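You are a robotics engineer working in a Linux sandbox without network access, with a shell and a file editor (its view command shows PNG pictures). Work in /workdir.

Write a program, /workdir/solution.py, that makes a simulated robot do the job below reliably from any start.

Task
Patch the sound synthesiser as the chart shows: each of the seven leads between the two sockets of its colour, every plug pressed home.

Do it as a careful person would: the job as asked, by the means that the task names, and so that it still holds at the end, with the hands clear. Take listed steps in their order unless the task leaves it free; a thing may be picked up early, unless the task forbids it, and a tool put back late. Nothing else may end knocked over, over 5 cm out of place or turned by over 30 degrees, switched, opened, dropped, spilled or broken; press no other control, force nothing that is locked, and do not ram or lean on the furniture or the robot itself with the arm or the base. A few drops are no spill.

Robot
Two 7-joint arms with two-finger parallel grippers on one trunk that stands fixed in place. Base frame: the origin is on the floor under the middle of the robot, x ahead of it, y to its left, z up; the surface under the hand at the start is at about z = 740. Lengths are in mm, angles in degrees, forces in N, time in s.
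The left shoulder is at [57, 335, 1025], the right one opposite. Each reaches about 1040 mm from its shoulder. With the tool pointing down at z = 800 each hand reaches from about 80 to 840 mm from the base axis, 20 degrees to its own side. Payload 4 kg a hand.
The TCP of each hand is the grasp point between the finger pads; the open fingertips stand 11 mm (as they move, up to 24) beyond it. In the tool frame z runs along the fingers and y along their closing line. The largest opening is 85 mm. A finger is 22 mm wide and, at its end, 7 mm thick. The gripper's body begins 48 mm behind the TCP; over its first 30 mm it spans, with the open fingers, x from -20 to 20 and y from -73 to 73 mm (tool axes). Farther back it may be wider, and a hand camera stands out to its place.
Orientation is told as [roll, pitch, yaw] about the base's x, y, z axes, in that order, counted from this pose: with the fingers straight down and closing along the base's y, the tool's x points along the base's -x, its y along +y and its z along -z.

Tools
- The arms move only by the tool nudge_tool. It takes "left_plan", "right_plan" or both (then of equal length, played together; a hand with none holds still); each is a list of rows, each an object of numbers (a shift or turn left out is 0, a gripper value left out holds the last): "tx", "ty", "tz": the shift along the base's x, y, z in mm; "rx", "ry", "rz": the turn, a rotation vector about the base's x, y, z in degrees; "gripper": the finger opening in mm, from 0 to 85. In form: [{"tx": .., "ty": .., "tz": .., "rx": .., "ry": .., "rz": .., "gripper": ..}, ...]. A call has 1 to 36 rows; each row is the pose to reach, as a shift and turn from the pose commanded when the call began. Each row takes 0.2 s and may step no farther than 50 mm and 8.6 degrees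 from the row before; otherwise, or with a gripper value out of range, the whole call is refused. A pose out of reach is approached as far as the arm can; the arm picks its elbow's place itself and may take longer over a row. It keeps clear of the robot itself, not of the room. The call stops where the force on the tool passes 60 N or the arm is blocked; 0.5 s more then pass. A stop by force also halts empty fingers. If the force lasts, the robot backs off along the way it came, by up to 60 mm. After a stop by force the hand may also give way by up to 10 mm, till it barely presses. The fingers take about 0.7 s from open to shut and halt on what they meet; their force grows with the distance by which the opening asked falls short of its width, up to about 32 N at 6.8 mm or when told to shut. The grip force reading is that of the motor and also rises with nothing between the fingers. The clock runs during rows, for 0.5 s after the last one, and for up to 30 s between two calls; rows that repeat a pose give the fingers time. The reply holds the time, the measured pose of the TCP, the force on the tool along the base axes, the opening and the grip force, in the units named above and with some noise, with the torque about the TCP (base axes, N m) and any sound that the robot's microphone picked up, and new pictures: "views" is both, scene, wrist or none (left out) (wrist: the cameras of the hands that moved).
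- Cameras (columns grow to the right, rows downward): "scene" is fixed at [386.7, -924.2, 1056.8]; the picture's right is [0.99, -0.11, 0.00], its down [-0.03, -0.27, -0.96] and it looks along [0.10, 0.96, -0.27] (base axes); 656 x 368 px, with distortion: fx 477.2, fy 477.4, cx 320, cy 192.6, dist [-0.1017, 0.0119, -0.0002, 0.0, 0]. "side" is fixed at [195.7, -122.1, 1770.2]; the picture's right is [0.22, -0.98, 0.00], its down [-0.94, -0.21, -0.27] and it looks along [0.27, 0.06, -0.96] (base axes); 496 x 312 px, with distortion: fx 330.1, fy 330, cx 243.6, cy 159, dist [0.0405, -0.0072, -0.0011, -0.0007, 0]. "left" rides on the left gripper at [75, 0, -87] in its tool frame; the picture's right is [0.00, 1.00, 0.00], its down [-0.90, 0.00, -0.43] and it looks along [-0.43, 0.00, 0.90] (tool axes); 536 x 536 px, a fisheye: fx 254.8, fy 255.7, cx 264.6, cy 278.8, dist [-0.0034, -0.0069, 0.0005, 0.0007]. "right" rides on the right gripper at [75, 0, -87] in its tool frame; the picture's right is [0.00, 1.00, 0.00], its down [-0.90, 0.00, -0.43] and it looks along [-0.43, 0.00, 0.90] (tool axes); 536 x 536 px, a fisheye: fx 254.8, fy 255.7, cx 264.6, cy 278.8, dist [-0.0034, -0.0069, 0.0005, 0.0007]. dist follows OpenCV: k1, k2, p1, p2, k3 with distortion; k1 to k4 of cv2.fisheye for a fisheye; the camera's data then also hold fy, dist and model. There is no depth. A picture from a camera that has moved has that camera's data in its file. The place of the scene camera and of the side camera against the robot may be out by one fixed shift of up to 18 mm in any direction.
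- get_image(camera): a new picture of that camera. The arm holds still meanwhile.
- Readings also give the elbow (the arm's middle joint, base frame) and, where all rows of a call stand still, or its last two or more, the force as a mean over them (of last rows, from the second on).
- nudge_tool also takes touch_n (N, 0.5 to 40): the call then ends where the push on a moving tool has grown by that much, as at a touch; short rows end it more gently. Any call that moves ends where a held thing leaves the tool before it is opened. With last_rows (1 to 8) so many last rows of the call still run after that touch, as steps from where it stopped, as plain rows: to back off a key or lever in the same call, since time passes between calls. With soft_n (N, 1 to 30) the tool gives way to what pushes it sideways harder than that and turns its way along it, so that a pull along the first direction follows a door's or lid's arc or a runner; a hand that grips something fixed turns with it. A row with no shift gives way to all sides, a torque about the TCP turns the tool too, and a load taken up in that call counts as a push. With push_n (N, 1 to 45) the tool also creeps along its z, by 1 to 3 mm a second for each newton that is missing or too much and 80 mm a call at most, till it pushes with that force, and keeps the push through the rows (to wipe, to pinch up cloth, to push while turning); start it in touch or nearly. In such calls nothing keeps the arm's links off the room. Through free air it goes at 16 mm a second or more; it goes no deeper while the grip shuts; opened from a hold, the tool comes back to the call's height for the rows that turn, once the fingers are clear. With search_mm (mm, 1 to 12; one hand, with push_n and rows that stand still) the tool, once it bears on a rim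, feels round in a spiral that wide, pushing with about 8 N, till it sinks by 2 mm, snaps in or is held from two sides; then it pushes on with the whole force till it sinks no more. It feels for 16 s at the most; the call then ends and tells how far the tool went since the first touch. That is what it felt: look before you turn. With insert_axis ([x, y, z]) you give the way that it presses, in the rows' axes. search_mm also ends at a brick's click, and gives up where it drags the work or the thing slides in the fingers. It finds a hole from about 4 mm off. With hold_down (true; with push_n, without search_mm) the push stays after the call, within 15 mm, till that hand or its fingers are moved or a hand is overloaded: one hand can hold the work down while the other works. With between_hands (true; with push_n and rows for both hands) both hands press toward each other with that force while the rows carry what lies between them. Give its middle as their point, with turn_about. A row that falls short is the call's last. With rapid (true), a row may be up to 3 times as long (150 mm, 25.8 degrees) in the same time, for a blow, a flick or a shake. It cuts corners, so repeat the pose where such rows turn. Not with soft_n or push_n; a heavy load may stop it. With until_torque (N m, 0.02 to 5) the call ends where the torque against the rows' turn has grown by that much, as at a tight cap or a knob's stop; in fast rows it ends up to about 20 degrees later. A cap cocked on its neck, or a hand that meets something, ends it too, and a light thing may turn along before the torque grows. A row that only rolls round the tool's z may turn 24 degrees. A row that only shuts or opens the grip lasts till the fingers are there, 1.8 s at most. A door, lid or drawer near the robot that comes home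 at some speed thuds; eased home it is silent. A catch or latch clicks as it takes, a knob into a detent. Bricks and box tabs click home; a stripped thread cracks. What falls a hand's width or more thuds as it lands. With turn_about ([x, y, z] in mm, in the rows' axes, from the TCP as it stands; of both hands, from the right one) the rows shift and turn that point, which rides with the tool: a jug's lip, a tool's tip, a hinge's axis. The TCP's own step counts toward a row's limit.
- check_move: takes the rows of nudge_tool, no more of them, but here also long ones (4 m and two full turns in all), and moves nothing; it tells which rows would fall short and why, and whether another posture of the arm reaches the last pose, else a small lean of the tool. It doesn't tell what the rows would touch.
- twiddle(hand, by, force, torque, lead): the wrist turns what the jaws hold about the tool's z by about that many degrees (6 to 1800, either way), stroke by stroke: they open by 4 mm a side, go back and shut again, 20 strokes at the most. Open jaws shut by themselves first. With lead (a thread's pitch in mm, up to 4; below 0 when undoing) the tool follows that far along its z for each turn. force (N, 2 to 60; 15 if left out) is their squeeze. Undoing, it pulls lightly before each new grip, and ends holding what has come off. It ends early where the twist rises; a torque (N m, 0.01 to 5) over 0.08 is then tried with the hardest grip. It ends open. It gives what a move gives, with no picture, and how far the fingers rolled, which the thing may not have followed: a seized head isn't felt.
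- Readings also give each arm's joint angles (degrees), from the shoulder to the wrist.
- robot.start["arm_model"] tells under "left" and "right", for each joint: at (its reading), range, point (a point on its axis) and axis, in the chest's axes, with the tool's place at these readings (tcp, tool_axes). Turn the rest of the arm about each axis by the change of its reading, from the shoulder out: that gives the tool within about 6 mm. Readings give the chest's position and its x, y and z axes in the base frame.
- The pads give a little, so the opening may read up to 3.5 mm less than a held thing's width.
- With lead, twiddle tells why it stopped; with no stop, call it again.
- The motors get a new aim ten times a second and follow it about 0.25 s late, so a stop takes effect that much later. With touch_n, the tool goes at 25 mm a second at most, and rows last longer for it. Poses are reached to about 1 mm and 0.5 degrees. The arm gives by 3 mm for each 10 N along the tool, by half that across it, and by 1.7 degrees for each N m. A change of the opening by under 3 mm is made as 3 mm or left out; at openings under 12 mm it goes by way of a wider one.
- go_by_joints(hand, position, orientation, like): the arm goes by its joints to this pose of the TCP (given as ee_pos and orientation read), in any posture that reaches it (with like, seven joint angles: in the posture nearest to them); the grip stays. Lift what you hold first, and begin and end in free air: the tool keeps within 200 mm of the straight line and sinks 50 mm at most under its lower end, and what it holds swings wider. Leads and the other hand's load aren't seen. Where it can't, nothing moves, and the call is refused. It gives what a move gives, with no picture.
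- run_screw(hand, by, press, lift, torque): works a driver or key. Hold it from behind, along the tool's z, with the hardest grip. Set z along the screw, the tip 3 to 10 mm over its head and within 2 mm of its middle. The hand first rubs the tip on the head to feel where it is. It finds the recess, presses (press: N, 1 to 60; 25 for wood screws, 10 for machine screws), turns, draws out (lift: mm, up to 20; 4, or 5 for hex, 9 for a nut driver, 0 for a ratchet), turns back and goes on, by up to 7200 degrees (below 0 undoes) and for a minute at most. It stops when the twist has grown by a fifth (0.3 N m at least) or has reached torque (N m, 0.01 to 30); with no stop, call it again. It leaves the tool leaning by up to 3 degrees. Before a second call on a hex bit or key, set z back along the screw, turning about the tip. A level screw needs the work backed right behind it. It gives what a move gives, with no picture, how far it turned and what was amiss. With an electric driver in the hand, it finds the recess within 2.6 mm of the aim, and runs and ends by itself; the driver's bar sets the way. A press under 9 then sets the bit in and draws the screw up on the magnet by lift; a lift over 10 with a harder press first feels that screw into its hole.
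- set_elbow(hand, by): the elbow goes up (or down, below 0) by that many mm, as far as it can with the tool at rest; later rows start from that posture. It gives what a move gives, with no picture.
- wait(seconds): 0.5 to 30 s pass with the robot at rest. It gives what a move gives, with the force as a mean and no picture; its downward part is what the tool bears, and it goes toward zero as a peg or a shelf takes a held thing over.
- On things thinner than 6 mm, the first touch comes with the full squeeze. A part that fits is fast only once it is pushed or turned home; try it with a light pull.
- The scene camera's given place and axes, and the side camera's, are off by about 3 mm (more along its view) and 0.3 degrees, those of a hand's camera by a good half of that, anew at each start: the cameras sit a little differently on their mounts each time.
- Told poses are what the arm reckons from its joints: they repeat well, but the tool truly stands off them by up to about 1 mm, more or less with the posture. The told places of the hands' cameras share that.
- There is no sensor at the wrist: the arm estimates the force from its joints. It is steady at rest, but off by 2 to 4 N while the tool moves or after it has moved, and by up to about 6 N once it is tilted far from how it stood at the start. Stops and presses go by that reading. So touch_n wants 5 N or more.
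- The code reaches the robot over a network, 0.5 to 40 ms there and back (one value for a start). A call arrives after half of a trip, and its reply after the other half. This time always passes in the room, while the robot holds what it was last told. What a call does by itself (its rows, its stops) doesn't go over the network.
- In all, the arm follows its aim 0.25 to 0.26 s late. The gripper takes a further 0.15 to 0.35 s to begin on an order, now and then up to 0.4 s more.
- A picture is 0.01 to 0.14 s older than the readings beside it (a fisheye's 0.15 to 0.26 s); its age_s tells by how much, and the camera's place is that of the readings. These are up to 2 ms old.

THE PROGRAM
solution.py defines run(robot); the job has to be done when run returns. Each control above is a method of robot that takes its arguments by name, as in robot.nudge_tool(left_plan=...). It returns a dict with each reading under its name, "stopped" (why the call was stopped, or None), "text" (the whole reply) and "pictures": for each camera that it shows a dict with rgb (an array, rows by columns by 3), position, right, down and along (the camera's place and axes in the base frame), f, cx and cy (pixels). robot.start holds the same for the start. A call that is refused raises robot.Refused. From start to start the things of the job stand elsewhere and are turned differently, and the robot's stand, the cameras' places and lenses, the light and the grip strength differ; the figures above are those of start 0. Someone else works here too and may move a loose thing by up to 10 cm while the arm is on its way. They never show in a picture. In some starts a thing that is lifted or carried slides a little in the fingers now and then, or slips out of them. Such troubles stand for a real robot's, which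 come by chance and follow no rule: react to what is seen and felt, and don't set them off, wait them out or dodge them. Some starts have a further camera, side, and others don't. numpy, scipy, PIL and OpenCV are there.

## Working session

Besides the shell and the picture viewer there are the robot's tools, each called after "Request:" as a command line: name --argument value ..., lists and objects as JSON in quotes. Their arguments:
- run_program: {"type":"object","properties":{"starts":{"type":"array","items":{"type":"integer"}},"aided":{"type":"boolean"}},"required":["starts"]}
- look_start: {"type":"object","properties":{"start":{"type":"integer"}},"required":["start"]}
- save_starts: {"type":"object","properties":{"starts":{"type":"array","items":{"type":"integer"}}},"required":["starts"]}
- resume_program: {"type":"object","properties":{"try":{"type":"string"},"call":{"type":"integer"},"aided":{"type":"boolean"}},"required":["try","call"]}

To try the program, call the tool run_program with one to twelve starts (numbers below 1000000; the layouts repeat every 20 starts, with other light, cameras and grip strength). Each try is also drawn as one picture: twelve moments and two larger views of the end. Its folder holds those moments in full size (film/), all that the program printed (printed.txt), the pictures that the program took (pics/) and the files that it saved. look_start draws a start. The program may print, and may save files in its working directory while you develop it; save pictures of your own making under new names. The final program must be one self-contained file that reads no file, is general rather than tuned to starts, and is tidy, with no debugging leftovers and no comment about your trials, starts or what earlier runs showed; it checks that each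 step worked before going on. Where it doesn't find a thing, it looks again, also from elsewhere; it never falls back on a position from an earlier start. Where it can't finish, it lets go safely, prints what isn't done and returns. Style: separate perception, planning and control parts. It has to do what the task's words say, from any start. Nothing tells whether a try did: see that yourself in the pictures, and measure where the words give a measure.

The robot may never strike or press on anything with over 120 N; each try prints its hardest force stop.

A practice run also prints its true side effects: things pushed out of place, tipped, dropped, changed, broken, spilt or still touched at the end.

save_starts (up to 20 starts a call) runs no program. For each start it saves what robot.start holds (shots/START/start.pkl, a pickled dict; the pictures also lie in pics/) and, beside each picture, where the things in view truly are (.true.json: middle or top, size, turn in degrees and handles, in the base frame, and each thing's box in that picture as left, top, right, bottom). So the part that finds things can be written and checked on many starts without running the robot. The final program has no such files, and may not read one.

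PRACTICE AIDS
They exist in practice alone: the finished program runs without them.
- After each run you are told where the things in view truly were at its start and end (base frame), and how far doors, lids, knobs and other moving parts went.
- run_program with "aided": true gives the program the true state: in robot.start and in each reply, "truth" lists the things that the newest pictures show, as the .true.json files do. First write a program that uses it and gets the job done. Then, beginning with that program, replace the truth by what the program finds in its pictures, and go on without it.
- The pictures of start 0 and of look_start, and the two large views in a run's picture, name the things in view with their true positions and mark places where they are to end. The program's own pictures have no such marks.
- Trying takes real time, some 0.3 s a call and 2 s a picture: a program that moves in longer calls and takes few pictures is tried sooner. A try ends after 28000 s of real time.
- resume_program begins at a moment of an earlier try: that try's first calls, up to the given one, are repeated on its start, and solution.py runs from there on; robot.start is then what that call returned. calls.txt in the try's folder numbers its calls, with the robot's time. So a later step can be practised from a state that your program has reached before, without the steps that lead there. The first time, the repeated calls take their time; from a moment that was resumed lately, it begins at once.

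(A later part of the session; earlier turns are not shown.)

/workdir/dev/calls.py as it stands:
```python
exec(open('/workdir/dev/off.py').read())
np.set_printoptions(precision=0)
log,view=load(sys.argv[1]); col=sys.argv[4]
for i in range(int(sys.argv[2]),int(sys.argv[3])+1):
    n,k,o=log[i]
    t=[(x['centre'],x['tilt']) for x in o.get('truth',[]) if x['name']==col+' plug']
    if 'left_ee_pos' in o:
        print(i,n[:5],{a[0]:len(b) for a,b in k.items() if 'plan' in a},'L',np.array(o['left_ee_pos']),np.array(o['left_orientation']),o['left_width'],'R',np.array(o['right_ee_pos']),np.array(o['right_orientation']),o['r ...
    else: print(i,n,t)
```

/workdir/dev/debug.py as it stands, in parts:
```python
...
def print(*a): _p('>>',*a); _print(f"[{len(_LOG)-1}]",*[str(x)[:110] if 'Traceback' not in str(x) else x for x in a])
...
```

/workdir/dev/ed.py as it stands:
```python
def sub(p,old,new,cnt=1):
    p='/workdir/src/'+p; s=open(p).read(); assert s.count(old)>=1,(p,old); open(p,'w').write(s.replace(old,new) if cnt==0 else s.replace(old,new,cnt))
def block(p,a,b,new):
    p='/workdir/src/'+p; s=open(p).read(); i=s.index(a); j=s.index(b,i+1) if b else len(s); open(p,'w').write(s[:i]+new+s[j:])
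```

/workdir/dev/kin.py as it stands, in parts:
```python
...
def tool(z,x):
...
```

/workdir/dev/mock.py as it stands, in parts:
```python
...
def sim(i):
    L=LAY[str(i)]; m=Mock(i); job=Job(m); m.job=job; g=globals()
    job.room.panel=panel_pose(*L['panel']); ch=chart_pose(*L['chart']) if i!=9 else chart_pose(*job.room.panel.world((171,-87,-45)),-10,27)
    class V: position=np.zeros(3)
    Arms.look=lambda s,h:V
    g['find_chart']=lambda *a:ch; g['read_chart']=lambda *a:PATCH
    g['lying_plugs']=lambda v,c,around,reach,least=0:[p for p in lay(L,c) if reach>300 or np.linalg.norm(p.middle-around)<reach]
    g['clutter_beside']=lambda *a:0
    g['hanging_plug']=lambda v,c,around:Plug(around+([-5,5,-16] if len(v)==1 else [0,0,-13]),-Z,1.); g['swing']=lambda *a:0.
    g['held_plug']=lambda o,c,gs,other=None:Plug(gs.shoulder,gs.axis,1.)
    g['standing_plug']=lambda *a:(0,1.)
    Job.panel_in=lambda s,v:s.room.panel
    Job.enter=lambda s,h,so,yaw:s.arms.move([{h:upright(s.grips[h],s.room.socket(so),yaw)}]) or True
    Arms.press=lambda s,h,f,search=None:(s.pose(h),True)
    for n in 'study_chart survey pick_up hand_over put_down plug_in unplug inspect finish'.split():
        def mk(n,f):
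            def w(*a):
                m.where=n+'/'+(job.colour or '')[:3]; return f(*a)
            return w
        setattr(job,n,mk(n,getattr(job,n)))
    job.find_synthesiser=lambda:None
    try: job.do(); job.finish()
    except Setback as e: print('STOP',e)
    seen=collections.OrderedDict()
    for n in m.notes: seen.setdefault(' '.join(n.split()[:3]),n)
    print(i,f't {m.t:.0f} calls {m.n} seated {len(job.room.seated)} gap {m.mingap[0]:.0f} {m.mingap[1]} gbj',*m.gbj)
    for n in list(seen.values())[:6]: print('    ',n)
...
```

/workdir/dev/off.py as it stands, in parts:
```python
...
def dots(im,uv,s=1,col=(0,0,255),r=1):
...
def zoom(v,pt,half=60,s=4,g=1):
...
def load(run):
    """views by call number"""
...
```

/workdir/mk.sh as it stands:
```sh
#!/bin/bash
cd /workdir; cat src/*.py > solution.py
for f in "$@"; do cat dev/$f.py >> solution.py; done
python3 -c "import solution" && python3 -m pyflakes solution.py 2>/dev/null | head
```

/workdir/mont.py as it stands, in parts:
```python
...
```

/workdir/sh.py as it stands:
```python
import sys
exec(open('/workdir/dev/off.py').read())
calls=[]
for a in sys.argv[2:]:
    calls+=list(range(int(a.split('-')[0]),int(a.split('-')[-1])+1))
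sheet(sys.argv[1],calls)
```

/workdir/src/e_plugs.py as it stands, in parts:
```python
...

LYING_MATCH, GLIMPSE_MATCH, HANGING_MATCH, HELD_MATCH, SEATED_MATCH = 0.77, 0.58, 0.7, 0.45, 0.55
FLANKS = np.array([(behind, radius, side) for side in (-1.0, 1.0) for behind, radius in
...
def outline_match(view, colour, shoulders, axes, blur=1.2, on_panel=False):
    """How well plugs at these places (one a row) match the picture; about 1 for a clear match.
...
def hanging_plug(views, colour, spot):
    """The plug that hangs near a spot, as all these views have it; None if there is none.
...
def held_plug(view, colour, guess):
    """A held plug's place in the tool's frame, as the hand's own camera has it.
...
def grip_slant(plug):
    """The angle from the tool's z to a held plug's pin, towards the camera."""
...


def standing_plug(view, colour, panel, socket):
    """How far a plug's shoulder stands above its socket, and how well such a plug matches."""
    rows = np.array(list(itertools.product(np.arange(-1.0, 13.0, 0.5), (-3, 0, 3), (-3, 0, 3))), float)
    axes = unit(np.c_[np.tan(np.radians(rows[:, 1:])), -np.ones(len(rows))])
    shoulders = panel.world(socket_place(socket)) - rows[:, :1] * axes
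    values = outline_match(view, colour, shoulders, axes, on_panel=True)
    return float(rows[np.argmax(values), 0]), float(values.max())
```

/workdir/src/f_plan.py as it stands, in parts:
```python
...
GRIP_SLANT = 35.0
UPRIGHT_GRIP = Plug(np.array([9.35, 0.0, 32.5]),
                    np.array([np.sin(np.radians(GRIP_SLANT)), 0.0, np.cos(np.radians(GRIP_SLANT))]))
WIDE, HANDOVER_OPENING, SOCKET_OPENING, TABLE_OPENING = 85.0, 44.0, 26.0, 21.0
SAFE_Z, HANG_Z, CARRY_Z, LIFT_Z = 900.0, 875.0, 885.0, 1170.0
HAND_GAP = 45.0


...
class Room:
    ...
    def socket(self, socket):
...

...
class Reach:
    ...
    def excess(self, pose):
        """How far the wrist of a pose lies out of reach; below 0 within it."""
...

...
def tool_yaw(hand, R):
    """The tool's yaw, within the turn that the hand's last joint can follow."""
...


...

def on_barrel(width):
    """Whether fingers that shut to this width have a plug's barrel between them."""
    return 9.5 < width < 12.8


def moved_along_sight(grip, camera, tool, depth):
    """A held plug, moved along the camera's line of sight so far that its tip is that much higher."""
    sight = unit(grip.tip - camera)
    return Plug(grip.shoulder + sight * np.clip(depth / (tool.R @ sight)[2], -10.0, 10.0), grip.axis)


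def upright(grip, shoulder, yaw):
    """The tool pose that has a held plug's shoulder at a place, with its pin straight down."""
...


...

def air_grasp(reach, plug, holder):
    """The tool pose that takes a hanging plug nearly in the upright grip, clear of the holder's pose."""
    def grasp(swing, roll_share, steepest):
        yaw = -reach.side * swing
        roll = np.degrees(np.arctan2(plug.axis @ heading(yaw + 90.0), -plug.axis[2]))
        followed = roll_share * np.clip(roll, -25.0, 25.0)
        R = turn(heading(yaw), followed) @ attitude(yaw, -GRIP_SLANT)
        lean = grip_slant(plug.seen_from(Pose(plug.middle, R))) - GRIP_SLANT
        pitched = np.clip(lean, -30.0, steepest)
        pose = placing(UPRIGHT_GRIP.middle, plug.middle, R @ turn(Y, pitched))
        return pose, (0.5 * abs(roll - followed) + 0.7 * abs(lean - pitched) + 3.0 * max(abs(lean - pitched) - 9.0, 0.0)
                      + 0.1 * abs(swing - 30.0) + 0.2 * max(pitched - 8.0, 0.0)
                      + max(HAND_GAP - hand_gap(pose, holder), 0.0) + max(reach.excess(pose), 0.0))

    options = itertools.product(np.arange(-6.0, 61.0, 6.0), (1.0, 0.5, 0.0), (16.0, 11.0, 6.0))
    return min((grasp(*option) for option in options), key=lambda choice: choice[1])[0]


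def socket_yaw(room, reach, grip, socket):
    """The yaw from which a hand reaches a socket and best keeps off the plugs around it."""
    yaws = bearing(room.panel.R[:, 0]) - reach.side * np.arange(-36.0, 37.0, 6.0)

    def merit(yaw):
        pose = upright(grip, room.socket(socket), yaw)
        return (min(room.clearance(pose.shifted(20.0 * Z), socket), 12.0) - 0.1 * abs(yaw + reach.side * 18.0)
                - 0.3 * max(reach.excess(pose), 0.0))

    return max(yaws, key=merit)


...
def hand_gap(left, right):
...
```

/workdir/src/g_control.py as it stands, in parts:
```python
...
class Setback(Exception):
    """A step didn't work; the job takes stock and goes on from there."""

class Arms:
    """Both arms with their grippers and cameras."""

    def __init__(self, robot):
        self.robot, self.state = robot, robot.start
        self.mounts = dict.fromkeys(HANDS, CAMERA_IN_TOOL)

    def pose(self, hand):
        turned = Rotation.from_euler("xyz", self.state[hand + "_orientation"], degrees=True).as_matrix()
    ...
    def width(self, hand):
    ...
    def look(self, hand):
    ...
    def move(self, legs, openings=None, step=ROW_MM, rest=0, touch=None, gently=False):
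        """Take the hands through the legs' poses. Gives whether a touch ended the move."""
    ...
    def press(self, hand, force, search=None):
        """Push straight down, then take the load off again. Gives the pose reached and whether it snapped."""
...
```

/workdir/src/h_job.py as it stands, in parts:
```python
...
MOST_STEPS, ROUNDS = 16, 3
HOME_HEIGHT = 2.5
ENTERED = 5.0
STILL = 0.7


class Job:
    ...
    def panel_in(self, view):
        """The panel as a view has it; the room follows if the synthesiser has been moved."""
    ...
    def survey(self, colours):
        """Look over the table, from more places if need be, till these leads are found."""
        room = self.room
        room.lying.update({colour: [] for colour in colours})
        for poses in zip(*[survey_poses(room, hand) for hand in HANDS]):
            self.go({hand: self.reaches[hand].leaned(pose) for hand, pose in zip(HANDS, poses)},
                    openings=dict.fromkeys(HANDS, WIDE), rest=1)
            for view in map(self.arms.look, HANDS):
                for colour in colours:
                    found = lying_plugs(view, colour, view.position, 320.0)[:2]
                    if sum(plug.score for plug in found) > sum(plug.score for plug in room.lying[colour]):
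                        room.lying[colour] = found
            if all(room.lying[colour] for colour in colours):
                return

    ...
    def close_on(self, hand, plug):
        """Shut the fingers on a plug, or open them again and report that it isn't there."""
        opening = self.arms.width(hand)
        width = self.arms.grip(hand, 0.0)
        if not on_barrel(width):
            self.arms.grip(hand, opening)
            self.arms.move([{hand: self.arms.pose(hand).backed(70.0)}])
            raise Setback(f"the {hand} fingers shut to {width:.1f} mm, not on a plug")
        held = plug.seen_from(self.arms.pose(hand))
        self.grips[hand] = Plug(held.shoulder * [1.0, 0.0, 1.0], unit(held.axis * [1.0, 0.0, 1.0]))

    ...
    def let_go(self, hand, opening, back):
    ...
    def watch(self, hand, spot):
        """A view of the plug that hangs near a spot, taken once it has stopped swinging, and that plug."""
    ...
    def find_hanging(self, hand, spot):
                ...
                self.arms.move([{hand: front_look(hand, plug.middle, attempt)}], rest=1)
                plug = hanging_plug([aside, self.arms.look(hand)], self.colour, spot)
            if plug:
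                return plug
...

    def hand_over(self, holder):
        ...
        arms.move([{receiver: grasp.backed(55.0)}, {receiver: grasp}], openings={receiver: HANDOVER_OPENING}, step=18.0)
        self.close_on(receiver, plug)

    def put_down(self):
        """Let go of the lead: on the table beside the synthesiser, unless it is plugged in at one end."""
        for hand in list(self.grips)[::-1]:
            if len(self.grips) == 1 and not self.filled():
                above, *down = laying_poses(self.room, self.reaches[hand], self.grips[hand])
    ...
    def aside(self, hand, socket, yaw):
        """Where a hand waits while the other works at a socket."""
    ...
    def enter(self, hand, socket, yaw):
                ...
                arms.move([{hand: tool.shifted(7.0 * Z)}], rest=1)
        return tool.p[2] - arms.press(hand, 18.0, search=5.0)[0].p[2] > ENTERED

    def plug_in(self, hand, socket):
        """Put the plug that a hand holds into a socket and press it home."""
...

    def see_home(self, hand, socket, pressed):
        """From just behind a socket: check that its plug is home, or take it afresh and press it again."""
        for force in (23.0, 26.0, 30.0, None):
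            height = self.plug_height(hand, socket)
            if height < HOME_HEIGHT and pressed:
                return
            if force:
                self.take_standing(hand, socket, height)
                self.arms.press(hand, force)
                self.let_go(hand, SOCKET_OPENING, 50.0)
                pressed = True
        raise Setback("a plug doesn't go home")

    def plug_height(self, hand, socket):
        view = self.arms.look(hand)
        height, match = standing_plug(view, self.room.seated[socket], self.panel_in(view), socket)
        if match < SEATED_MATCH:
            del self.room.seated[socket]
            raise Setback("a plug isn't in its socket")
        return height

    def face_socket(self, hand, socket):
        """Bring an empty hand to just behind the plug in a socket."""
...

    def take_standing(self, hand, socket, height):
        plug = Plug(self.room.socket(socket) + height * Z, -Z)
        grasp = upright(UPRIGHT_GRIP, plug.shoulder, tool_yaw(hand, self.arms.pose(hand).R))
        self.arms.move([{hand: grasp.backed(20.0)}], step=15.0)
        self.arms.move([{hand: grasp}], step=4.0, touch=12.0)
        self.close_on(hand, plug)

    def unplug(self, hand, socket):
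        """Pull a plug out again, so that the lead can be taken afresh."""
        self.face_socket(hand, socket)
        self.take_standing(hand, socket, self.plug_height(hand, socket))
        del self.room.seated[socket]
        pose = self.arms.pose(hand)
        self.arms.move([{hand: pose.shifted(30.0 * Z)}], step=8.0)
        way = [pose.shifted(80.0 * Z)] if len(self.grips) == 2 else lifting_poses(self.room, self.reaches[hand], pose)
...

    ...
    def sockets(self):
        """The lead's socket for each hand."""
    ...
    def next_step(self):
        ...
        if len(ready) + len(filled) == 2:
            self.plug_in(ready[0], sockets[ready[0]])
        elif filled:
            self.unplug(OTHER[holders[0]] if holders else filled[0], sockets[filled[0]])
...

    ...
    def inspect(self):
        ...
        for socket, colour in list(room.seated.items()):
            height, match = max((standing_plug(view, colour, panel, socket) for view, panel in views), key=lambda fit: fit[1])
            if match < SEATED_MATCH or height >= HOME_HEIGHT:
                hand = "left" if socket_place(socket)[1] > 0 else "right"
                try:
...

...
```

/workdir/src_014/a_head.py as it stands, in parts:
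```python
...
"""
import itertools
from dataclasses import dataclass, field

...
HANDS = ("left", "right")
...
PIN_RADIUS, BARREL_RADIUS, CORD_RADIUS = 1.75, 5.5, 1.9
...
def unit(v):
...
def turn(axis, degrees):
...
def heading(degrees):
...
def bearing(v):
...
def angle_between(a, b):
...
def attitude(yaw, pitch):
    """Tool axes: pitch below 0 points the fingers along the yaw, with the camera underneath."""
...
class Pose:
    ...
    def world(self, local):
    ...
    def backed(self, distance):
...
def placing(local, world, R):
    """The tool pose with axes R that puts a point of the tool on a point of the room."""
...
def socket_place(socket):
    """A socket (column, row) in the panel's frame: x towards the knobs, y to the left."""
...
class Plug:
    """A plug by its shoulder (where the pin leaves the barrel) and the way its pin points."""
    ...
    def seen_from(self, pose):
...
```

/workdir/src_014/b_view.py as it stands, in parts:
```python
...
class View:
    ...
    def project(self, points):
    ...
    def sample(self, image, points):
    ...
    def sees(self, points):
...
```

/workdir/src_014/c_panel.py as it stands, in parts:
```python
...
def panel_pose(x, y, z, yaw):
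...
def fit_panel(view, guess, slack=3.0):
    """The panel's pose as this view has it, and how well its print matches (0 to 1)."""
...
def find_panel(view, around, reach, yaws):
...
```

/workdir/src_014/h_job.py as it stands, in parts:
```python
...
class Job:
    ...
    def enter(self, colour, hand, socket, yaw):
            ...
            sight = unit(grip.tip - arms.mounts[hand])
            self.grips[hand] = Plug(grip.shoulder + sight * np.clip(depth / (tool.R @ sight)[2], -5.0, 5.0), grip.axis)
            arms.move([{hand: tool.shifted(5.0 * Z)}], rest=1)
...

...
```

```bash
cd /workdir && cat > dev/wh.py <<'EOF'
exec(open('/workdir/dev/off.py').read())
LAY=json.load(open('/workdir/dev/layouts.json'))
CASES=[('015_start12',208,(4,2),5),('015_start12',216,(4,2),0),('015_start5',103,(4,2),0),('015_start0',110,(4,2),0),('015_start0',153,(5,0),5),('015_start0',161,(5,0),0),('015_start0',163,(5,0),0),('015_start0',164,(4,2),0)]
def get(run,i,C={}):
    if run not in C: C[run]=load(run)
    v=C[run][1](i); P=fit_panel(v,panel_pose(*LAY[str(int(run.split('start')[1])%20)]['panel']))[0]
    return v,P
if __name__=='__main__':
    ims=[]
    for run,i,s,h in CASES:
        v,P=get(run,i); pt=P.world(socket_place(s)); im,o=zoom(v,pt+15*Z,50,3)
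        dots(im,v.project(np.array([pt,pt+26*Z]))-o,3); ims.append(im)
    cv2.imwrite('v/a.png',np.vstack([np.hstack(ims[:4]),np.hstack(ims[4:])]))
EOF
python3 dev/wh.py
```

```text
(no output)
```

View /workdir/v/a.png

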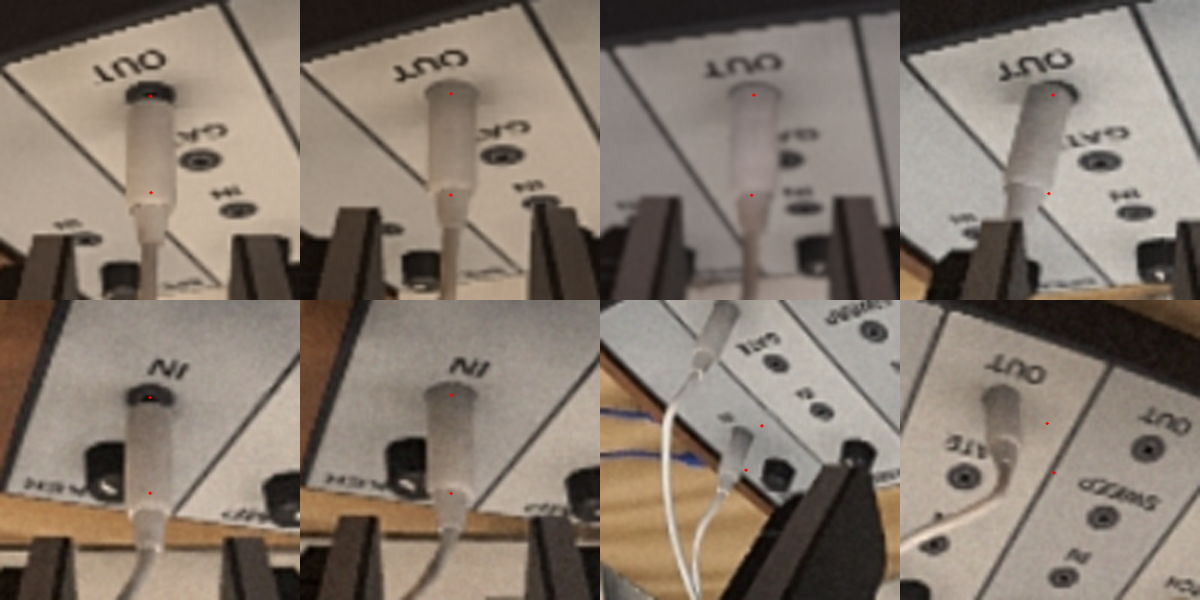

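```bash
cd /workdir && cat > /tmp/w.py <<'EOF'
exec(open('/workdir/dev/wh.py').read().replace("__name__=='__main__'","0"))
np.set_printoptions(precision=0,linewidth=250)
for run,i,s,h in CASES+[('015_start12',208,(4,1),99),('015_start5',103,(3,2),99),('015_start0',101,(3,2),99),('015_start0',163,(4,2),0),('015_start0',164,(5,0),0),('015_start0',163,(4,1),99),('015_start0',164,(4,1),99)]:
    v,P=get(run,i); L=panel_pose(*LAY[str(int(run.split('start')[1])%20)]['panel']); P2,q=find_panel(v,L.p,60,bearing(L.R[:,0])+np.arange(-5,5.1,2.5))
    m=P2.world(socket_place(s)); sight=m-v.position; way=unit(sight*[1,1,0]); ac=np.cross(Z,way)
    st=np.arange(-9,14,1.); g=v.rgb.mean(2)
    prof=v.sample(g,m+st[:,None,None]*way+np.array([-2,-1,0,1,2.])[:,None]*ac).mean(1)
    pan=np.median(v.sample(g,m+10*np.array([heading(a) for a in range(0,360,20)])))
    print(i,h,f'q{q:.2f}',P2.p-L.p,f'el{90-angle_between(sight,-Z):.0f}',(100*prof/pan).astype(int))
EOF
python3 /tmp/w.py
```

```text
208 5 q0.95 [-0. -1. -1.] el35 [110 112 108  76  42  28  28  30  23  29  46  66  79  81  81  82  83  84  85  86  87  88  88]
216 0 q0.95 [-0. -1.  0.] el33 [114 114 109  94  78  69  67  70  73  73  74  74  76  78  79  81  83  85  87  89  90  91  92]
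103 0 q0.93 [ 0.  1. -0.] el32 [ 92 100  96  85  75  73  80  83  86  87  88  89  90  92  94  95  97  99 100 100 100  99 100]
110 0 q0.95 [ -6. -10.  -1.] el34 [96 98 89 69 46 51 59 65 69 71 71 72 75 77 78 79 80 82 82 82 83 84 84]
153 5 q0.91 [ -6. -11.  -1.] el34 [101 106  95  70  42  29  32  32  28  22  20  43  63  74  75  75  74  74  75  76  77  77  78]
161 0 q0.89 [ -6. -11.  -1.] el33 [104 111 109  86  69  61  62  64  65  67  69  71  71  72  73  76  77  78  79  79  79  80  81]
163 0 q0.96 [ -6. -10.   0.] el31 [109 105  97  87  77  68  62  59  57  58  60  63  66  68  70  71  73  74  75  76  77  77  79]
164 0 q0.95 [ -6. -11.  -1.] el56 [103 105  99  82  65  59  61  63  64  66  68  69  71  73  76  76  79  80  81  82  83  86  92]
208 99 q0.95 [-0. -1. -1.] el30 [ 95  98  85  69  53  41  37  44  37  29  27  31  40  45  54  74  90  99 101 101 100 100  99]
103 99 q0.93 [ 0.  1. -0.] el33 [ 94  98  94  79  58  45  42  45  44  40  38  40  44  50  60  74  89  97 100 100 100  99  99]
101 99 q0.97 [ 1.  1. -1.] el34 [ 92 101  97  74  48  40  46  55  53  32  30  42  49  46  51  76  94 101 101  99 100 100 101]
163 0 q0.96 [ -6. -10.   0.] el39 [99 95 87 78 69 63 62 63 66 68 69 70 70 72 73 75 77 78 80 82 83 84 85]
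164 0 q0.95 [ -6. -11.  -1.] el47 [ 92 105 106  92  73  67  64  66  69  72  75  76  78  80  84  87  90  90  91  93  94  97  99]
163 99 q0.96 [ -6. -10.   0.] el37 [101  99  90  75  59  47  39  35  33  29  28  32  37  42  54  71  85  94 100 101 101 101 101]
164 99 q0.95 [ -6. -11.  -1.] el51 [ 93 104  99  73  54  43  40  43  33  27  27  32  39  40  46  76  90  98 101 100 101 100  94]
```

```bash
cd /workdir && python3 dev/calls.py 015_start0 100 116 yellow | cut -c1-190; python3 - <<'EOF'
exec(open('/workdir/dev/off.py').read())
np.set_printoptions(precision=0)
log,view=load('015_start0')
for i in (102,109,111):
    n,k,o=log[i]; last=[x[2] for x in log[:i] if 'left_ee_pos' in x[2]][-1]
    if 'right_plan' in k:
        print(i,o['right_contact_force'],o['left_contact_force'])
        for r in k['right_plan'][::2]: print('  ',np.array(last['right_ee_pos'])+[r['tx'],r['ty'],r['tz']],np.array([r['rx'],r['ry'],r['rz']]))
EOF
```

```text
100 nudge {'l': 3} L [ 489. -134.  851.] [  0. -35. -19.] 26.0 R [ 505. -339.  916.] [  0. -35.  26.] 10.8 [([596.0, -41.0, 795.0], 0), ([563.0, 14.0, 795.0], 1)]
101 get_image [([596.0, -41.0, 795.0], 0), ([563.0, 14.0, 795.0], 1)]
102 nudge {'l': 15, 'r': 15} L [430. 300. 981.] [ -0. -10.   0.] 26.0 R [ 581. -208.  836.] [  0. -35.  17.] 10.8 [([596.0, -41.0, 795.0], 0), ([563.0, 14.0, 795.0], 1)]
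103 get_image [([596.0, -41.0, 795.0], 0), ([563.0, 14.0, 795.0], 1)]
104 nudge {'r': 1} L [430. 300. 981.] [ -0. -10.   0.] 26.0 R [ 583. -207.  833.] [  0. -35.  17.] 10.8 [([596.0, -41.0, 795.0], 0), ([563.0, 14.0, 795.0], 1)]
105 nudge {'r': 1} L [430. 300. 981.] [ -0. -10.   0.] 26.0 R [ 582. -206.  833.] [ -1. -36.  17.] 10.8 [([596.0, -41.0, 795.0], 0), ([563.0, 14.0, 795.0], 1)]
106 nudge {'r': 9} L [430. 300. 981.] [ -0. -10.   0.] 26.0 R [ 581. -206.  833.] [ -0. -36.  17.] 10.8 [([596.0, -41.0, 795.0], 0), ([563.0, 14.0, 795.0], 1)]
107 nudge {'r': 2} L [430. 300. 981.] [ -0. -10.   0.] 26.0 R [ 580. -206.  839.] [ -0. -35.  17.] 10.8 [([596.0, -41.0, 795.0], 0), ([563.0, 14.0, 795.0], 1)]
108 get_image [([596.0, -41.0, 795.0], 0), ([563.0, 14.0, 795.0], 1)]
109 nudge {'l': 16, 'r': 16} L [ 488. -136.  856.] [ -0. -35. -19.] 26.0 R [ 499. -341.  918.] [ -2. -35.  26.] 10.8 [([589.0, -52.0, 795.0], 0), ([555.0, 2.0, 795.0], 1)]
110 get_image [([589.0, -52.0, 795.0], 0), ([555.0, 2.0, 795.0], 1)]
111 nudge {'l': 3} L [ 498. -152.  832.] [  0. -35. -19.] 26.0 R [ 499. -341.  918.] [ -2. -35.  26.] 10.8 [([589.0, -52.0, 795.0], 0), ([555.0, 2.0, 795.0], 1)]
112 nudge {'l': 6} L [ 512. -157.  816.] [ -0. -35. -19.] 26.0 R [ 499. -341.  918.] [ -2. -35.  26.] 10.8 [([589.0, -52.0, 795.0], 0), ([555.0, 2.0, 795.0], 0)]
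113 nudge {'l': 1} L [ 510. -158.  816.] [  0. -35. -19.] 11.6 R [ 499. -340.  918.] [ -2. -35.  26.] 10.8 [([588.0, -52.0, 795.0], 0), ([555.0, 2.0, 795.0], 0)]
114 nudge {'l': 4} L [ 511. -156.  845.] [ -0. -35. -19.] 11.2 R [ 498. -343.  920.] [ -0. -35.  26.] 10.8 [([588.0, -52.0, 795.0], 0), ([555.0, 2.0, 795.0], 0)]
115 nudge {'l': 3} L [ 509. -159.  897.] [  0. -35. -19.] 11.2 R [ 498. -342.  920.] [ -0. -35.  26.] 10.8 [([588.0, -52.0, 795.0], 0), ([555.0, 2.0, 795.0], 0)]
116 nudge {'l': 13, 'r': 13} L [ 435.  126. 1162.] [  0. -15. -50.] 11.2 R [451.  78. 918.] [  0. -35.  45.] 10.8 [([588.0, -52.0, 795.0], 0), ([555.0, 2.0, 795.0], 0)]
102 [-3.4, -2.2, 1.1] [1.2, 0.3, -0.6]
   [ 505. -339.  916.] [ 0. -0.  0.]
   [ 513. -326.  914.] [-0.  0. -1.]
   [ 528. -300.  911.] [-0.  0. -3.]
   [ 543. -273.  908.] [-0.  0. -4.]
   [ 559. -247.  905.] [-0.  0. -6.]
   [ 574. -221.  902.] [-0.  0. -8.]
   [ 581. -208.  868.] [-0.  0. -9.]
   [ 581. -208.  836.] [-0.  0. -9.]
109 [3.6, 8.2, -9.9] [-1.3, 1.5, -0.1]
   [ 580. -206.  870.] [-0.  0.  0.]
   [ 572. -219.  902.] [0. 0. 1.]
   [ 556. -247.  906.] [0. 0. 3.]
   [ 539. -274.  910.] [0. 0. 5.]
   [ 522. -302.  914.] [0. 0. 6.]
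   [ 506. -329.  917.] [0. 0. 8.]
   [ 498. -343.  919.] [0. 0. 9.]
   [ 498. -343.  919.] [0. 0. 9.]
```

```bash
cd /workdir && python3 sh.py 015_start0 101 103 108 110 144 153; ls runs/015_start0/film; cat runs/015_start0/calls.txt | sed -n '100,112p' | cut -c1-80
```

```text
00_0s.png
01_19s.png
02_31s.png
03_54s.png
04_73s.png
05_95s.png
06_109s.png
07_130s.png
08_154s.png
09_185s.png
10_209s.png
11_242s.png
100 155.5 s nudge_tool
101 155.5 s get_image
102 159.2 s nudge_tool
103 159.2 s get_image
104 160.1 s nudge_tool
105 160.9 s nudge_tool
106 162.5 s nudge_tool
107 163.4 s nudge_tool
108 163.4 s get_image
109 167.3 s nudge_tool
110 167.3 s get_image
111 168.5 s nudge_tool
112 170.3 s nudge_tool
```

View /workdir/v/a.png

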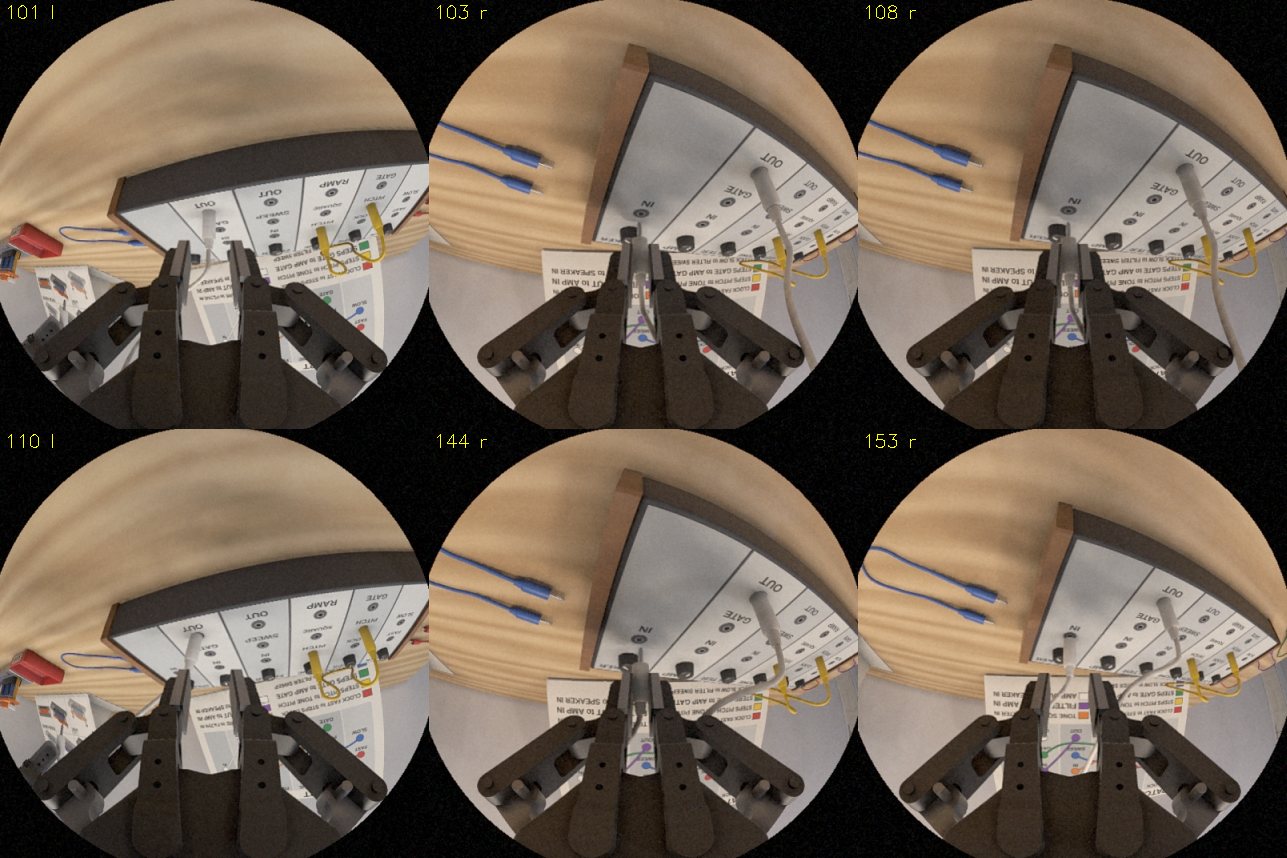

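```bash
cd /workdir && python3 sh.py 015_start5 123 133 155 156 158 160; python3 dev/calls.py 015_start5 153 163 yellow | cut -c1-110
```

```text
153 nudge {'r': 5} L [429. 299. 980.] [  0. -10.   0.] 85.1 R [ 370. -362.  870.] [ 0. -0. -4.] 43.6 [([488.0,
154 nudge {'l': 6, 'r': 6} L [489. 186. 985.] [ 0. -0.  0.] 85.1 R [ 488. -395.  985.] [0. 0. 0.] 85.1 [([488.
155 get_image [([488.0, -195.0, 795.0], 0), ([448.0, -145.0, 795.0], 0)]
156 get_image [([488.0, -195.0, 795.0], 0), ([448.0, -145.0, 795.0], 0)]
157 nudge {'l': 12, 'r': 12} L [430. 300. 980.] [ -0. -10.  -0.] 85.1 R [ 418. -378.  895.] [ -0.   0. -65.] 8
158 get_image [([488.0, -195.0, 795.0], 0), ([448.0, -145.0, 795.0], 0)]
159 nudge {'r': 7} L [430. 300. 980.] [ -0. -10.  -0.] 85.1 R [ 400. -340.  809.] [  0.  -0. -67.] 20.9 [([488
160 get_image [([488.0, -195.0, 795.0], 0), ([448.0, -145.0, 795.0], 0)]
161 nudge {'r': 3} L [430. 300. 980.] [ -0. -10.  -0.] 85.1 R [ 409. -340.  784.] [  1.   0. -69.] 32.8 [([488
162 nudge {'r': 8} L [430. 300. 980.] [ -0. -10.  -0.] 85.1 R [ 407. -341.  782.] [  1.   0. -69.] 33.7 [([488
163 nudge {'r': 1} L [430. 300. 980.] [ -0. -10.  -0.] 85.1 R [ 402. -347.  826.] [  0.   0. -70.] 33.7 [([488
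```

View /workdir/v/a.png

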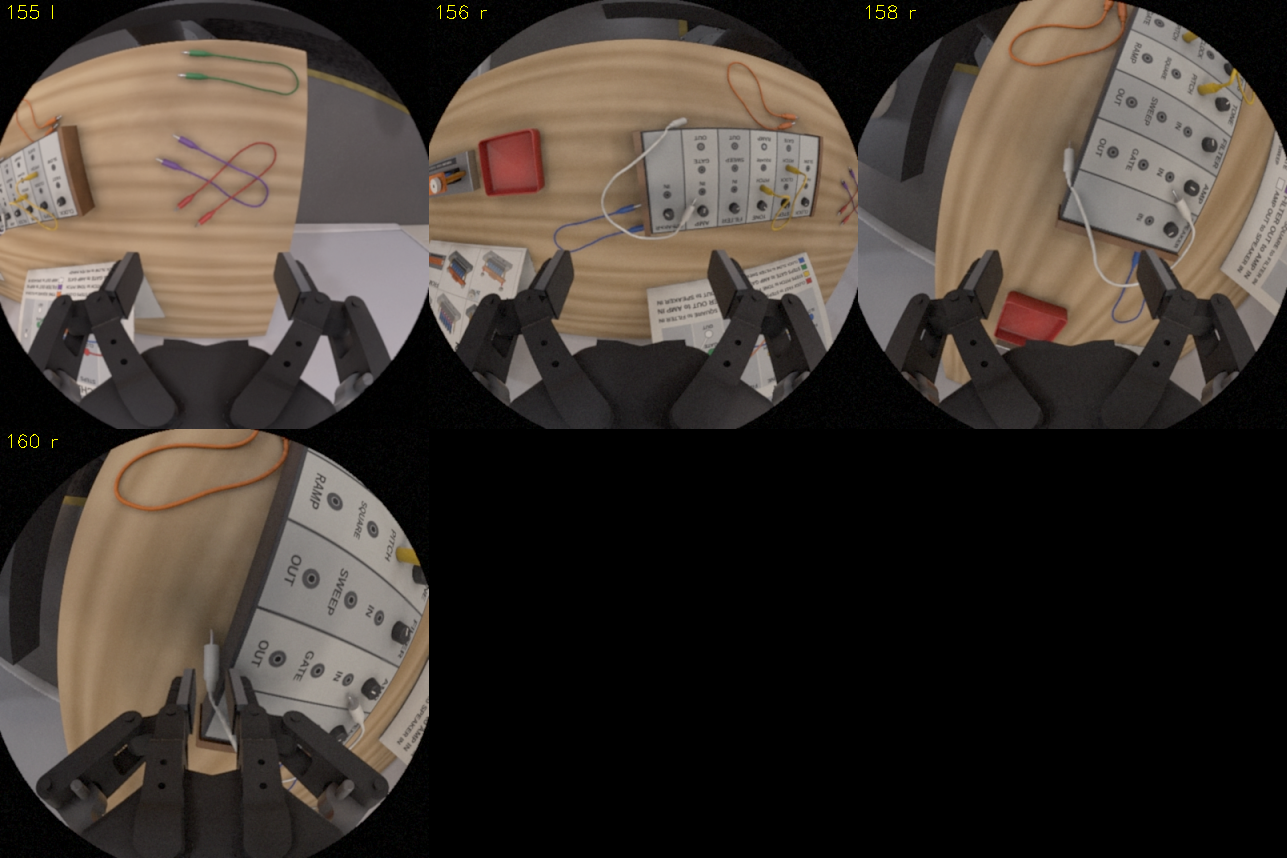

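```bash
cd /workdir && python3 - <<'EOF'
exec(open('/workdir/dev/off.py').read())
print(json.load(open('dev/layouts.json'))['5']['panel'])
log,view=load('015_start5'); prev=None
for i,(n,k,o) in enumerate(log):
    t=sorted(x['centre'] for x in o.get('truth',[]) if x['name']=='yellow plug')
    if i>55 and t and (prev is None or len(t)!=len(prev) or np.abs(np.array(t)-prev).max()>2): print(i,t,o.get('right_contact_force')); prev=np.array(t)
print({x['name'] for x in log[0][2]['truth']})
EOF
python3 sh.py 015_start5 122 128 132 138 142 148
```

```text
[498.5605738404797, -104.84529972367991, 785.0, -3.756]
56 [[504.0, -23.0, 795.0], [534.0, -79.0, 801.0]] [-3.3, -0.1, 8.7]
57 [[504.0, -23.0, 795.0], [534.0, -79.0, 795.0]] [-4.9, -1.8, 21.6]
118 [[448.0, -145.0, 795.0], [488.0, -195.0, 795.0]] [-1.5, -1.9, 3.3]
{'yellow plug', 'red patch lead', 'blue patch lead', 'yellow patch lead', 'orange patch lead', 'purple patch lead', 'green patch lead', 'orange plug', 'green plug', 'red plug', 'blue plug'}
```

View /workdir/v/a.png

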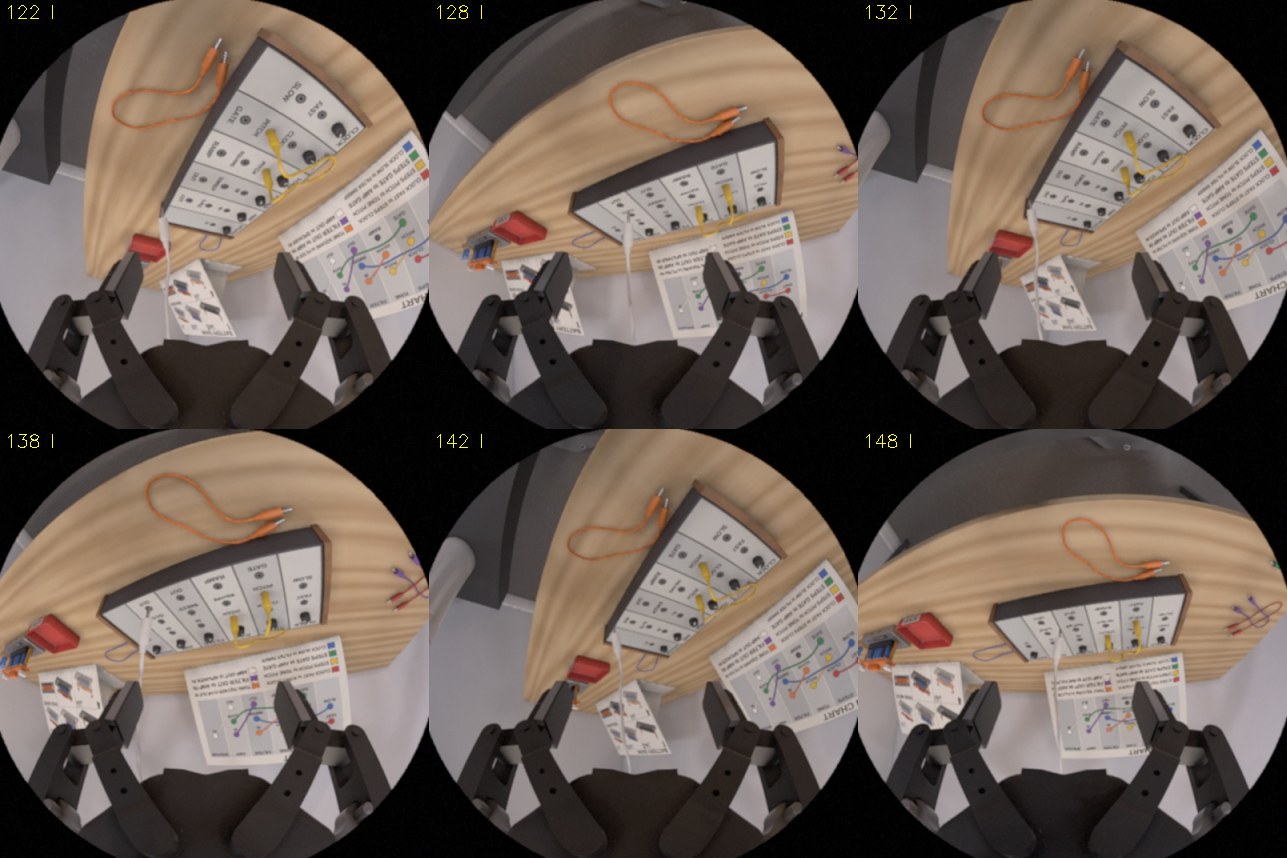

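```bash
cd /workdir && cat > /tmp/e.py <<'EOF'
exec(open('/workdir/dev/ed.py').read())
block('e_plugs.py','def standing_plug(',None,'''def _height_by_ring(view, mouth):
    """How high a white plug stands, by how much of its socket's dark ring shows in front of it."""
    sight = mouth - view.position
    way = unit(sight * [1.0, 1.0, 0.0])
    grey = view.rgb.mean(axis=2)
    steps = np.arange(-BARREL_RADIUS, BARREL_RADIUS, 0.25)
    strip = mouth + steps[:, None, None] * way + np.arange(-2.0, 2.1)[:, None] * np.cross(Z, way)
    around = np.median(view.sample(grey, mouth + 10.0 * np.array([heading(degrees) for degrees in range(0, 360, 20)])))
    dark = np.clip((0.58 - view.sample(grey, strip).mean(axis=1) / around) / 0.12, 0.0, 1.0)
    return float(min(0.25 * dark.sum() / np.tan(np.radians(angle_between(sight, -Z))), 6.0))


def standing_plug(view, colour, panel, socket):
    """How far a plug's shoulder stands above its socket; None if no plug is to be seen there."""
    mouth = panel.world(socket_place(socket))
    if not view.sees(mouth):
        return None
    if colour == "white":
        return _height_by_ring(view, mouth)
    rows = np.array(list(itertools.product(np.arange(-1.0, 13.0, 0.5), (-3, 0, 3), (-3, 0, 3))), float)
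    axes = unit(np.c_[np.tan(np.radians(rows[:, 1:])), -np.ones(len(rows))])
    values = outline_match(view, colour, mouth - rows[:, :1] * axes, axes)
    return float(rows[np.argmax(values), 0]) if values.max() > SEATED_MATCH else None
''')
sub('e_plugs.py','0.58, 0.7, 0.45, 0.55','0.58, 0.68, 0.45, 0.62')
block('f_plan.py','def air_grasp(','def socket_yaw(','''def air_grasp(reach, plug, holder):
    """The tool pose that takes a hanging plug nearly in the upright grip, clear of the holder's pose.

    The hand comes from where the plug doesn't lean towards it, for a more upright hand pushes the cord aside.
    """
    def grasp(swing, roll_share):
        yaw = -reach.side * swing
        roll = np.degrees(np.arctan2(plug.axis @ heading(yaw + 90.0), -plug.axis[2]))
        followed = roll_share * np.clip(roll, -25.0, 25.0)
        R = turn(heading(yaw), followed) @ attitude(yaw, -GRIP_SLANT)
        lean = grip_slant(plug.seen_from(Pose(plug.middle, R))) - GRIP_SLANT
        pitched = np.clip(lean, -30.0, max(lean - 11.0, -1.0))
        pose = placing(UPRIGHT_GRIP.middle, plug.middle, R @ turn(Y, pitched))
        return pose, (0.5 * abs(roll - followed) + 0.1 * abs(followed) + 0.6 * abs(lean - pitched) + 3.0 * max(pitched, 0.0)
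                      + 0.05 * abs(swing - 36.0) + max(HAND_GAP - hand_gap(pose, holder), 0.0) + max(reach.excess(pose), 0.0))

    options = itertools.product(np.arange(-6.0, 79.0, 6.0), (1.0, 0.5, 0.0))
    return min((grasp(*option) for option in options), key=lambda choice: choice[1])[0]


''')
sub('f_plan.py','np.clip(depth / (tool.R @ sight)[2], -10.0, 10.0)','np.clip(depth / (tool.R @ sight)[2], -5.0, 5.0)')
sub('f_plan.py','def on_barrel(','''def is_home(height):
    return height is not None and height < HOME_HEIGHT


def on_barrel(''')
sub('f_plan.py','HAND_GAP = 45.0\n','HAND_GAP, HOME_HEIGHT = 45.0, 1.8\n')
sub('h_job.py','HOME_HEIGHT = 2.5\nENTERED = 5.0\nSTILL = 0.7\n','ENTERED, STILL, PUSHED_ASIDE = 5.0, 0.7, 2.3\n')
sub('h_job.py','''                plug = hanging_plug([aside, self.arms.look(hand)], self.colour, spot)
''','''                plug = hanging_plug([aside, self.watch(hand, spot)[0]], self.colour, spot)
''')
sub('h_job.py','''        self.close_on(receiver, plug)
''','''        self.close_on(receiver, plug)
        found = held_plug(arms.look(receiver), self.colour, self.grips[receiver])
        if found.score < HELD_MATCH or np.linalg.norm(found.shoulder - self.grips[receiver].shoulder) > PUSHED_ASIDE:
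            self.let_go(receiver, HANDOVER_OPENING, 60.0)
            raise Setback("the plug moved as it was taken")
''')
sub('h_job.py','''            for view in map(self.arms.look, HANDS):
                for colour in colours:
''','''            views = [self.arms.look(hand) for hand in HANDS]
            with contextlib.suppress(Setback):
                self.panel_in(min(views, key=lambda view: np.linalg.norm(view.position - room.panel.p)))
            for view in views:
                for colour in colours:
''')
sub('a_head.py','import itertools\n','import contextlib\nimport itertools\n')
sub('h_job.py','''        return tool.p[2] - arms.press(hand, 18.0, search=5.0)[0].p[2] > ENTERED
''','''        return tool.p[2] - arms.press(hand, 18.0, search=5.0)[0].p[2] > ENTERED and on_barrel(arms.width(hand))
''')
block('h_job.py','    def see_home(','    def face_socket(','''    def see_home(self, hand, socket, pressed):
        """From just behind a socket: check that its plug is home, or take it afresh and press it again."""
        height = self.plug_height(hand, socket)
        if pressed and is_home(height):
            return
        for force in (23.0, 26.0, 30.0):
            self.take_standing(hand, socket, height)
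            self.arms.press(hand, force)
            self.let_go(hand, SOCKET_OPENING, 50.0)
            height = self.plug_height(hand, socket)
            if height is None or is_home(height):
                return
        raise Setback("a plug doesn't go home")

    def plug_height(self, hand, socket):
        view = self.arms.look(hand)
        return standing_plug(view, self.room.seated[socket], self.panel_in(view), socket)

''')
block('h_job.py','    def take_standing(','    def unplug(','''    def take_standing(self, hand, socket, height):
        """Take the plug in a socket; the socket counts as empty if the fingers find none."""
        plug = Plug(self.room.socket(socket) + (2.0 if height is None else height) * Z, -Z)
        grasp = upright(UPRIGHT_GRIP, plug.shoulder, tool_yaw(hand, self.arms.pose(hand).R))
        self.arms.move([{hand: grasp.backed(20.0)}], step=15.0)
        self.arms.move([{hand: grasp}], step=4.0, touch=12.0)
        try:
            self.close_on(hand, plug)
        except Setback:
            if height is None or height > 5.9:
                del self.room.seated[socket]
            raise

''')
sub('h_job.py','''            self.plug_in(ready[0], sockets[ready[0]])
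''','''            hand = min(ready, key=lambda holder: sockets[holder][1])  # the back row first: its cord then stays ahead
            self.plug_in(hand, sockets[hand])
''')
sub('h_job.py','''            height, match = max((standing_plug(view, colour, panel, socket) for view, panel in views), key=lambda fit: fit[1])
            if match < SEATED_MATCH or height >= HOME_HEIGHT:
''','''            if not any(is_home(standing_plug(view, colour, panel, socket)) for view, panel in views):
''')
EOF
python3 /tmp/e.py; sed -i 's/_wrapfn(.standing_plug.*/_wrapfn("standing_plug",lambda r,v,c,p,s:f"{c} {s} h {r and round(r,1)}")/' dev/debug.py
sed -i "s/g\['standing_plug'\]=lambda \*a:(0,1.)/g['standing_plug']=lambda *a:0./; s/g\['hanging_plug'\]=lambda v,c,around:Plug(around+(\[-5,5,-16\] if len(v)==1 else \[0,0,-13\]),-Z,1.)/g['hanging_plug']=lambda v,c,around:Plug(around+([-5,5,-16] if len(v)==1 else [0,0,-13]),unit([-.27,0,-1]) if any(fit_to_insert(x) for x in job.grips.values()) else -Z,1.)/" dev/mock.py
python3 - <<'EOF'
exec(open('/workdir/dev/wh.py').read().replace("__name__=='__main__'","0"))
for run,i,s,h in CASES+[('015_start12',208,(4,1),99),('015_start5',103,(3,2),99),('015_start0',101,(3,2),99),('015_start0',163,(4,2),0),('015_start0',164,(5,0),0),('015_start0',163,(4,1),99),('015_start0',164,(4,1),99)]:
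    v,P=get(run,i); L=panel_pose(*LAY[str(int(run.split('start')[1])%20)]['panel']); P2,q=find_panel(v,L.p,60,bearing(L.R[:,0])+np.arange(-5,5.1,2.5))
    print(i,h,standing_plug(v,'white',P2,s),standing_plug(v,'yellow',P2,s))
EOF
(python3 dev/mock.py 0 1 2 3 4 5 6 7 8 9 > /tmp/m1.txt 2>&1 &  python3 dev/mock.py 10 11 12 13 14 15 16 17 18 19 > /tmp/m2.txt 2>&1; wait); cat /tmp/m1.txt /tmp/m2.txt | sed 's/gbj.*//' | cut -c1-200
```

```text
208 5 4.692961396911939 None
216 0 0.0 None
103 0 0.0 None
110 0 0.946744371626134 None
153 5 5.264437403076516 None
161 0 0.0 None
163 0 0.02712046334336335 None
164 0 0.0 None
208 99 5.556957231258036 None
103 99 5.661711036506835 None
101 99 5.580496908688963 None
163 0 0.0 None
164 0 0.0 None
163 99 6.0 None
164 99 6.0 None
0 t 373 calls 184 seated 14 gap 89 plug_in/yel 
1 t 389 calls 189 seated 14 gap 75 plug_in/gre 
2 t 388 calls 188 seated 14 gap 57 hand_over/yel 
3 t 387 calls 187 seated 14 gap 89 plug_in/yel 
4 t 386 calls 187 seated 14 gap 89 inspect/whi 
5 t 380 calls 188 seated 14 gap 89 plug_in/ora 
6 t 386 calls 190 seated 14 gap 89 inspect/whi 
7 t 385 calls 186 seated 14 gap 89 plug_in/whi 
8 t 392 calls 189 seated 14 gap 89 plug_in/yel 
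9 t 392 calls 190 seated 14 gap 88 plug_in/ora 
10 t 383 calls 187 seated 14 gap 89 plug_in/yel 
11 t 386 calls 188 seated 14 gap 89 inspect/whi 
12 t 405 calls 195 seated 14 gap 88 plug_in/yel 
13 t 391 calls 190 seated 14 gap 82 plug_in/gre 
14 t 376 calls 183 seated 14 gap 88 plug_in/yel 
15 t 394 calls 191 seated 14 gap 89 plug_in/whi 
16 t 373 calls 183 seated 14 gap 89 plug_in/whi 
17 t 404 calls 194 seated 14 gap 89 plug_in/whi 
18 t 373 calls 183 seated 14 gap 89 plug_in/yel 
19 t 379 calls 186 seated 14 gap 89 plug_in/whi 
```

```bash
cd /workdir && cat > /tmp/e.py <<'EOF'
exec(open('/workdir/dev/ed.py').read())
sub('g_control.py','class Arms:','''class Missed(Setback):
    """The fingers shut where a plug should have been, and there was none."""


class Arms:''')
sub('h_job.py','raise Setback(f"the {hand} fingers shut to','raise (Missed if width < BARREL_RADIUS else Setback)(f"the {hand} fingers shut to')
sub('h_job.py','''        except Setback:
            if height is None or height > 5.9:
                del self.room.seated[socket]
            raise
''','''        except Missed:
            del self.room.seated[socket]
            raise
''')
EOF
python3 /tmp/e.py; ./mk.sh debug
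```

```text
(no output)
```

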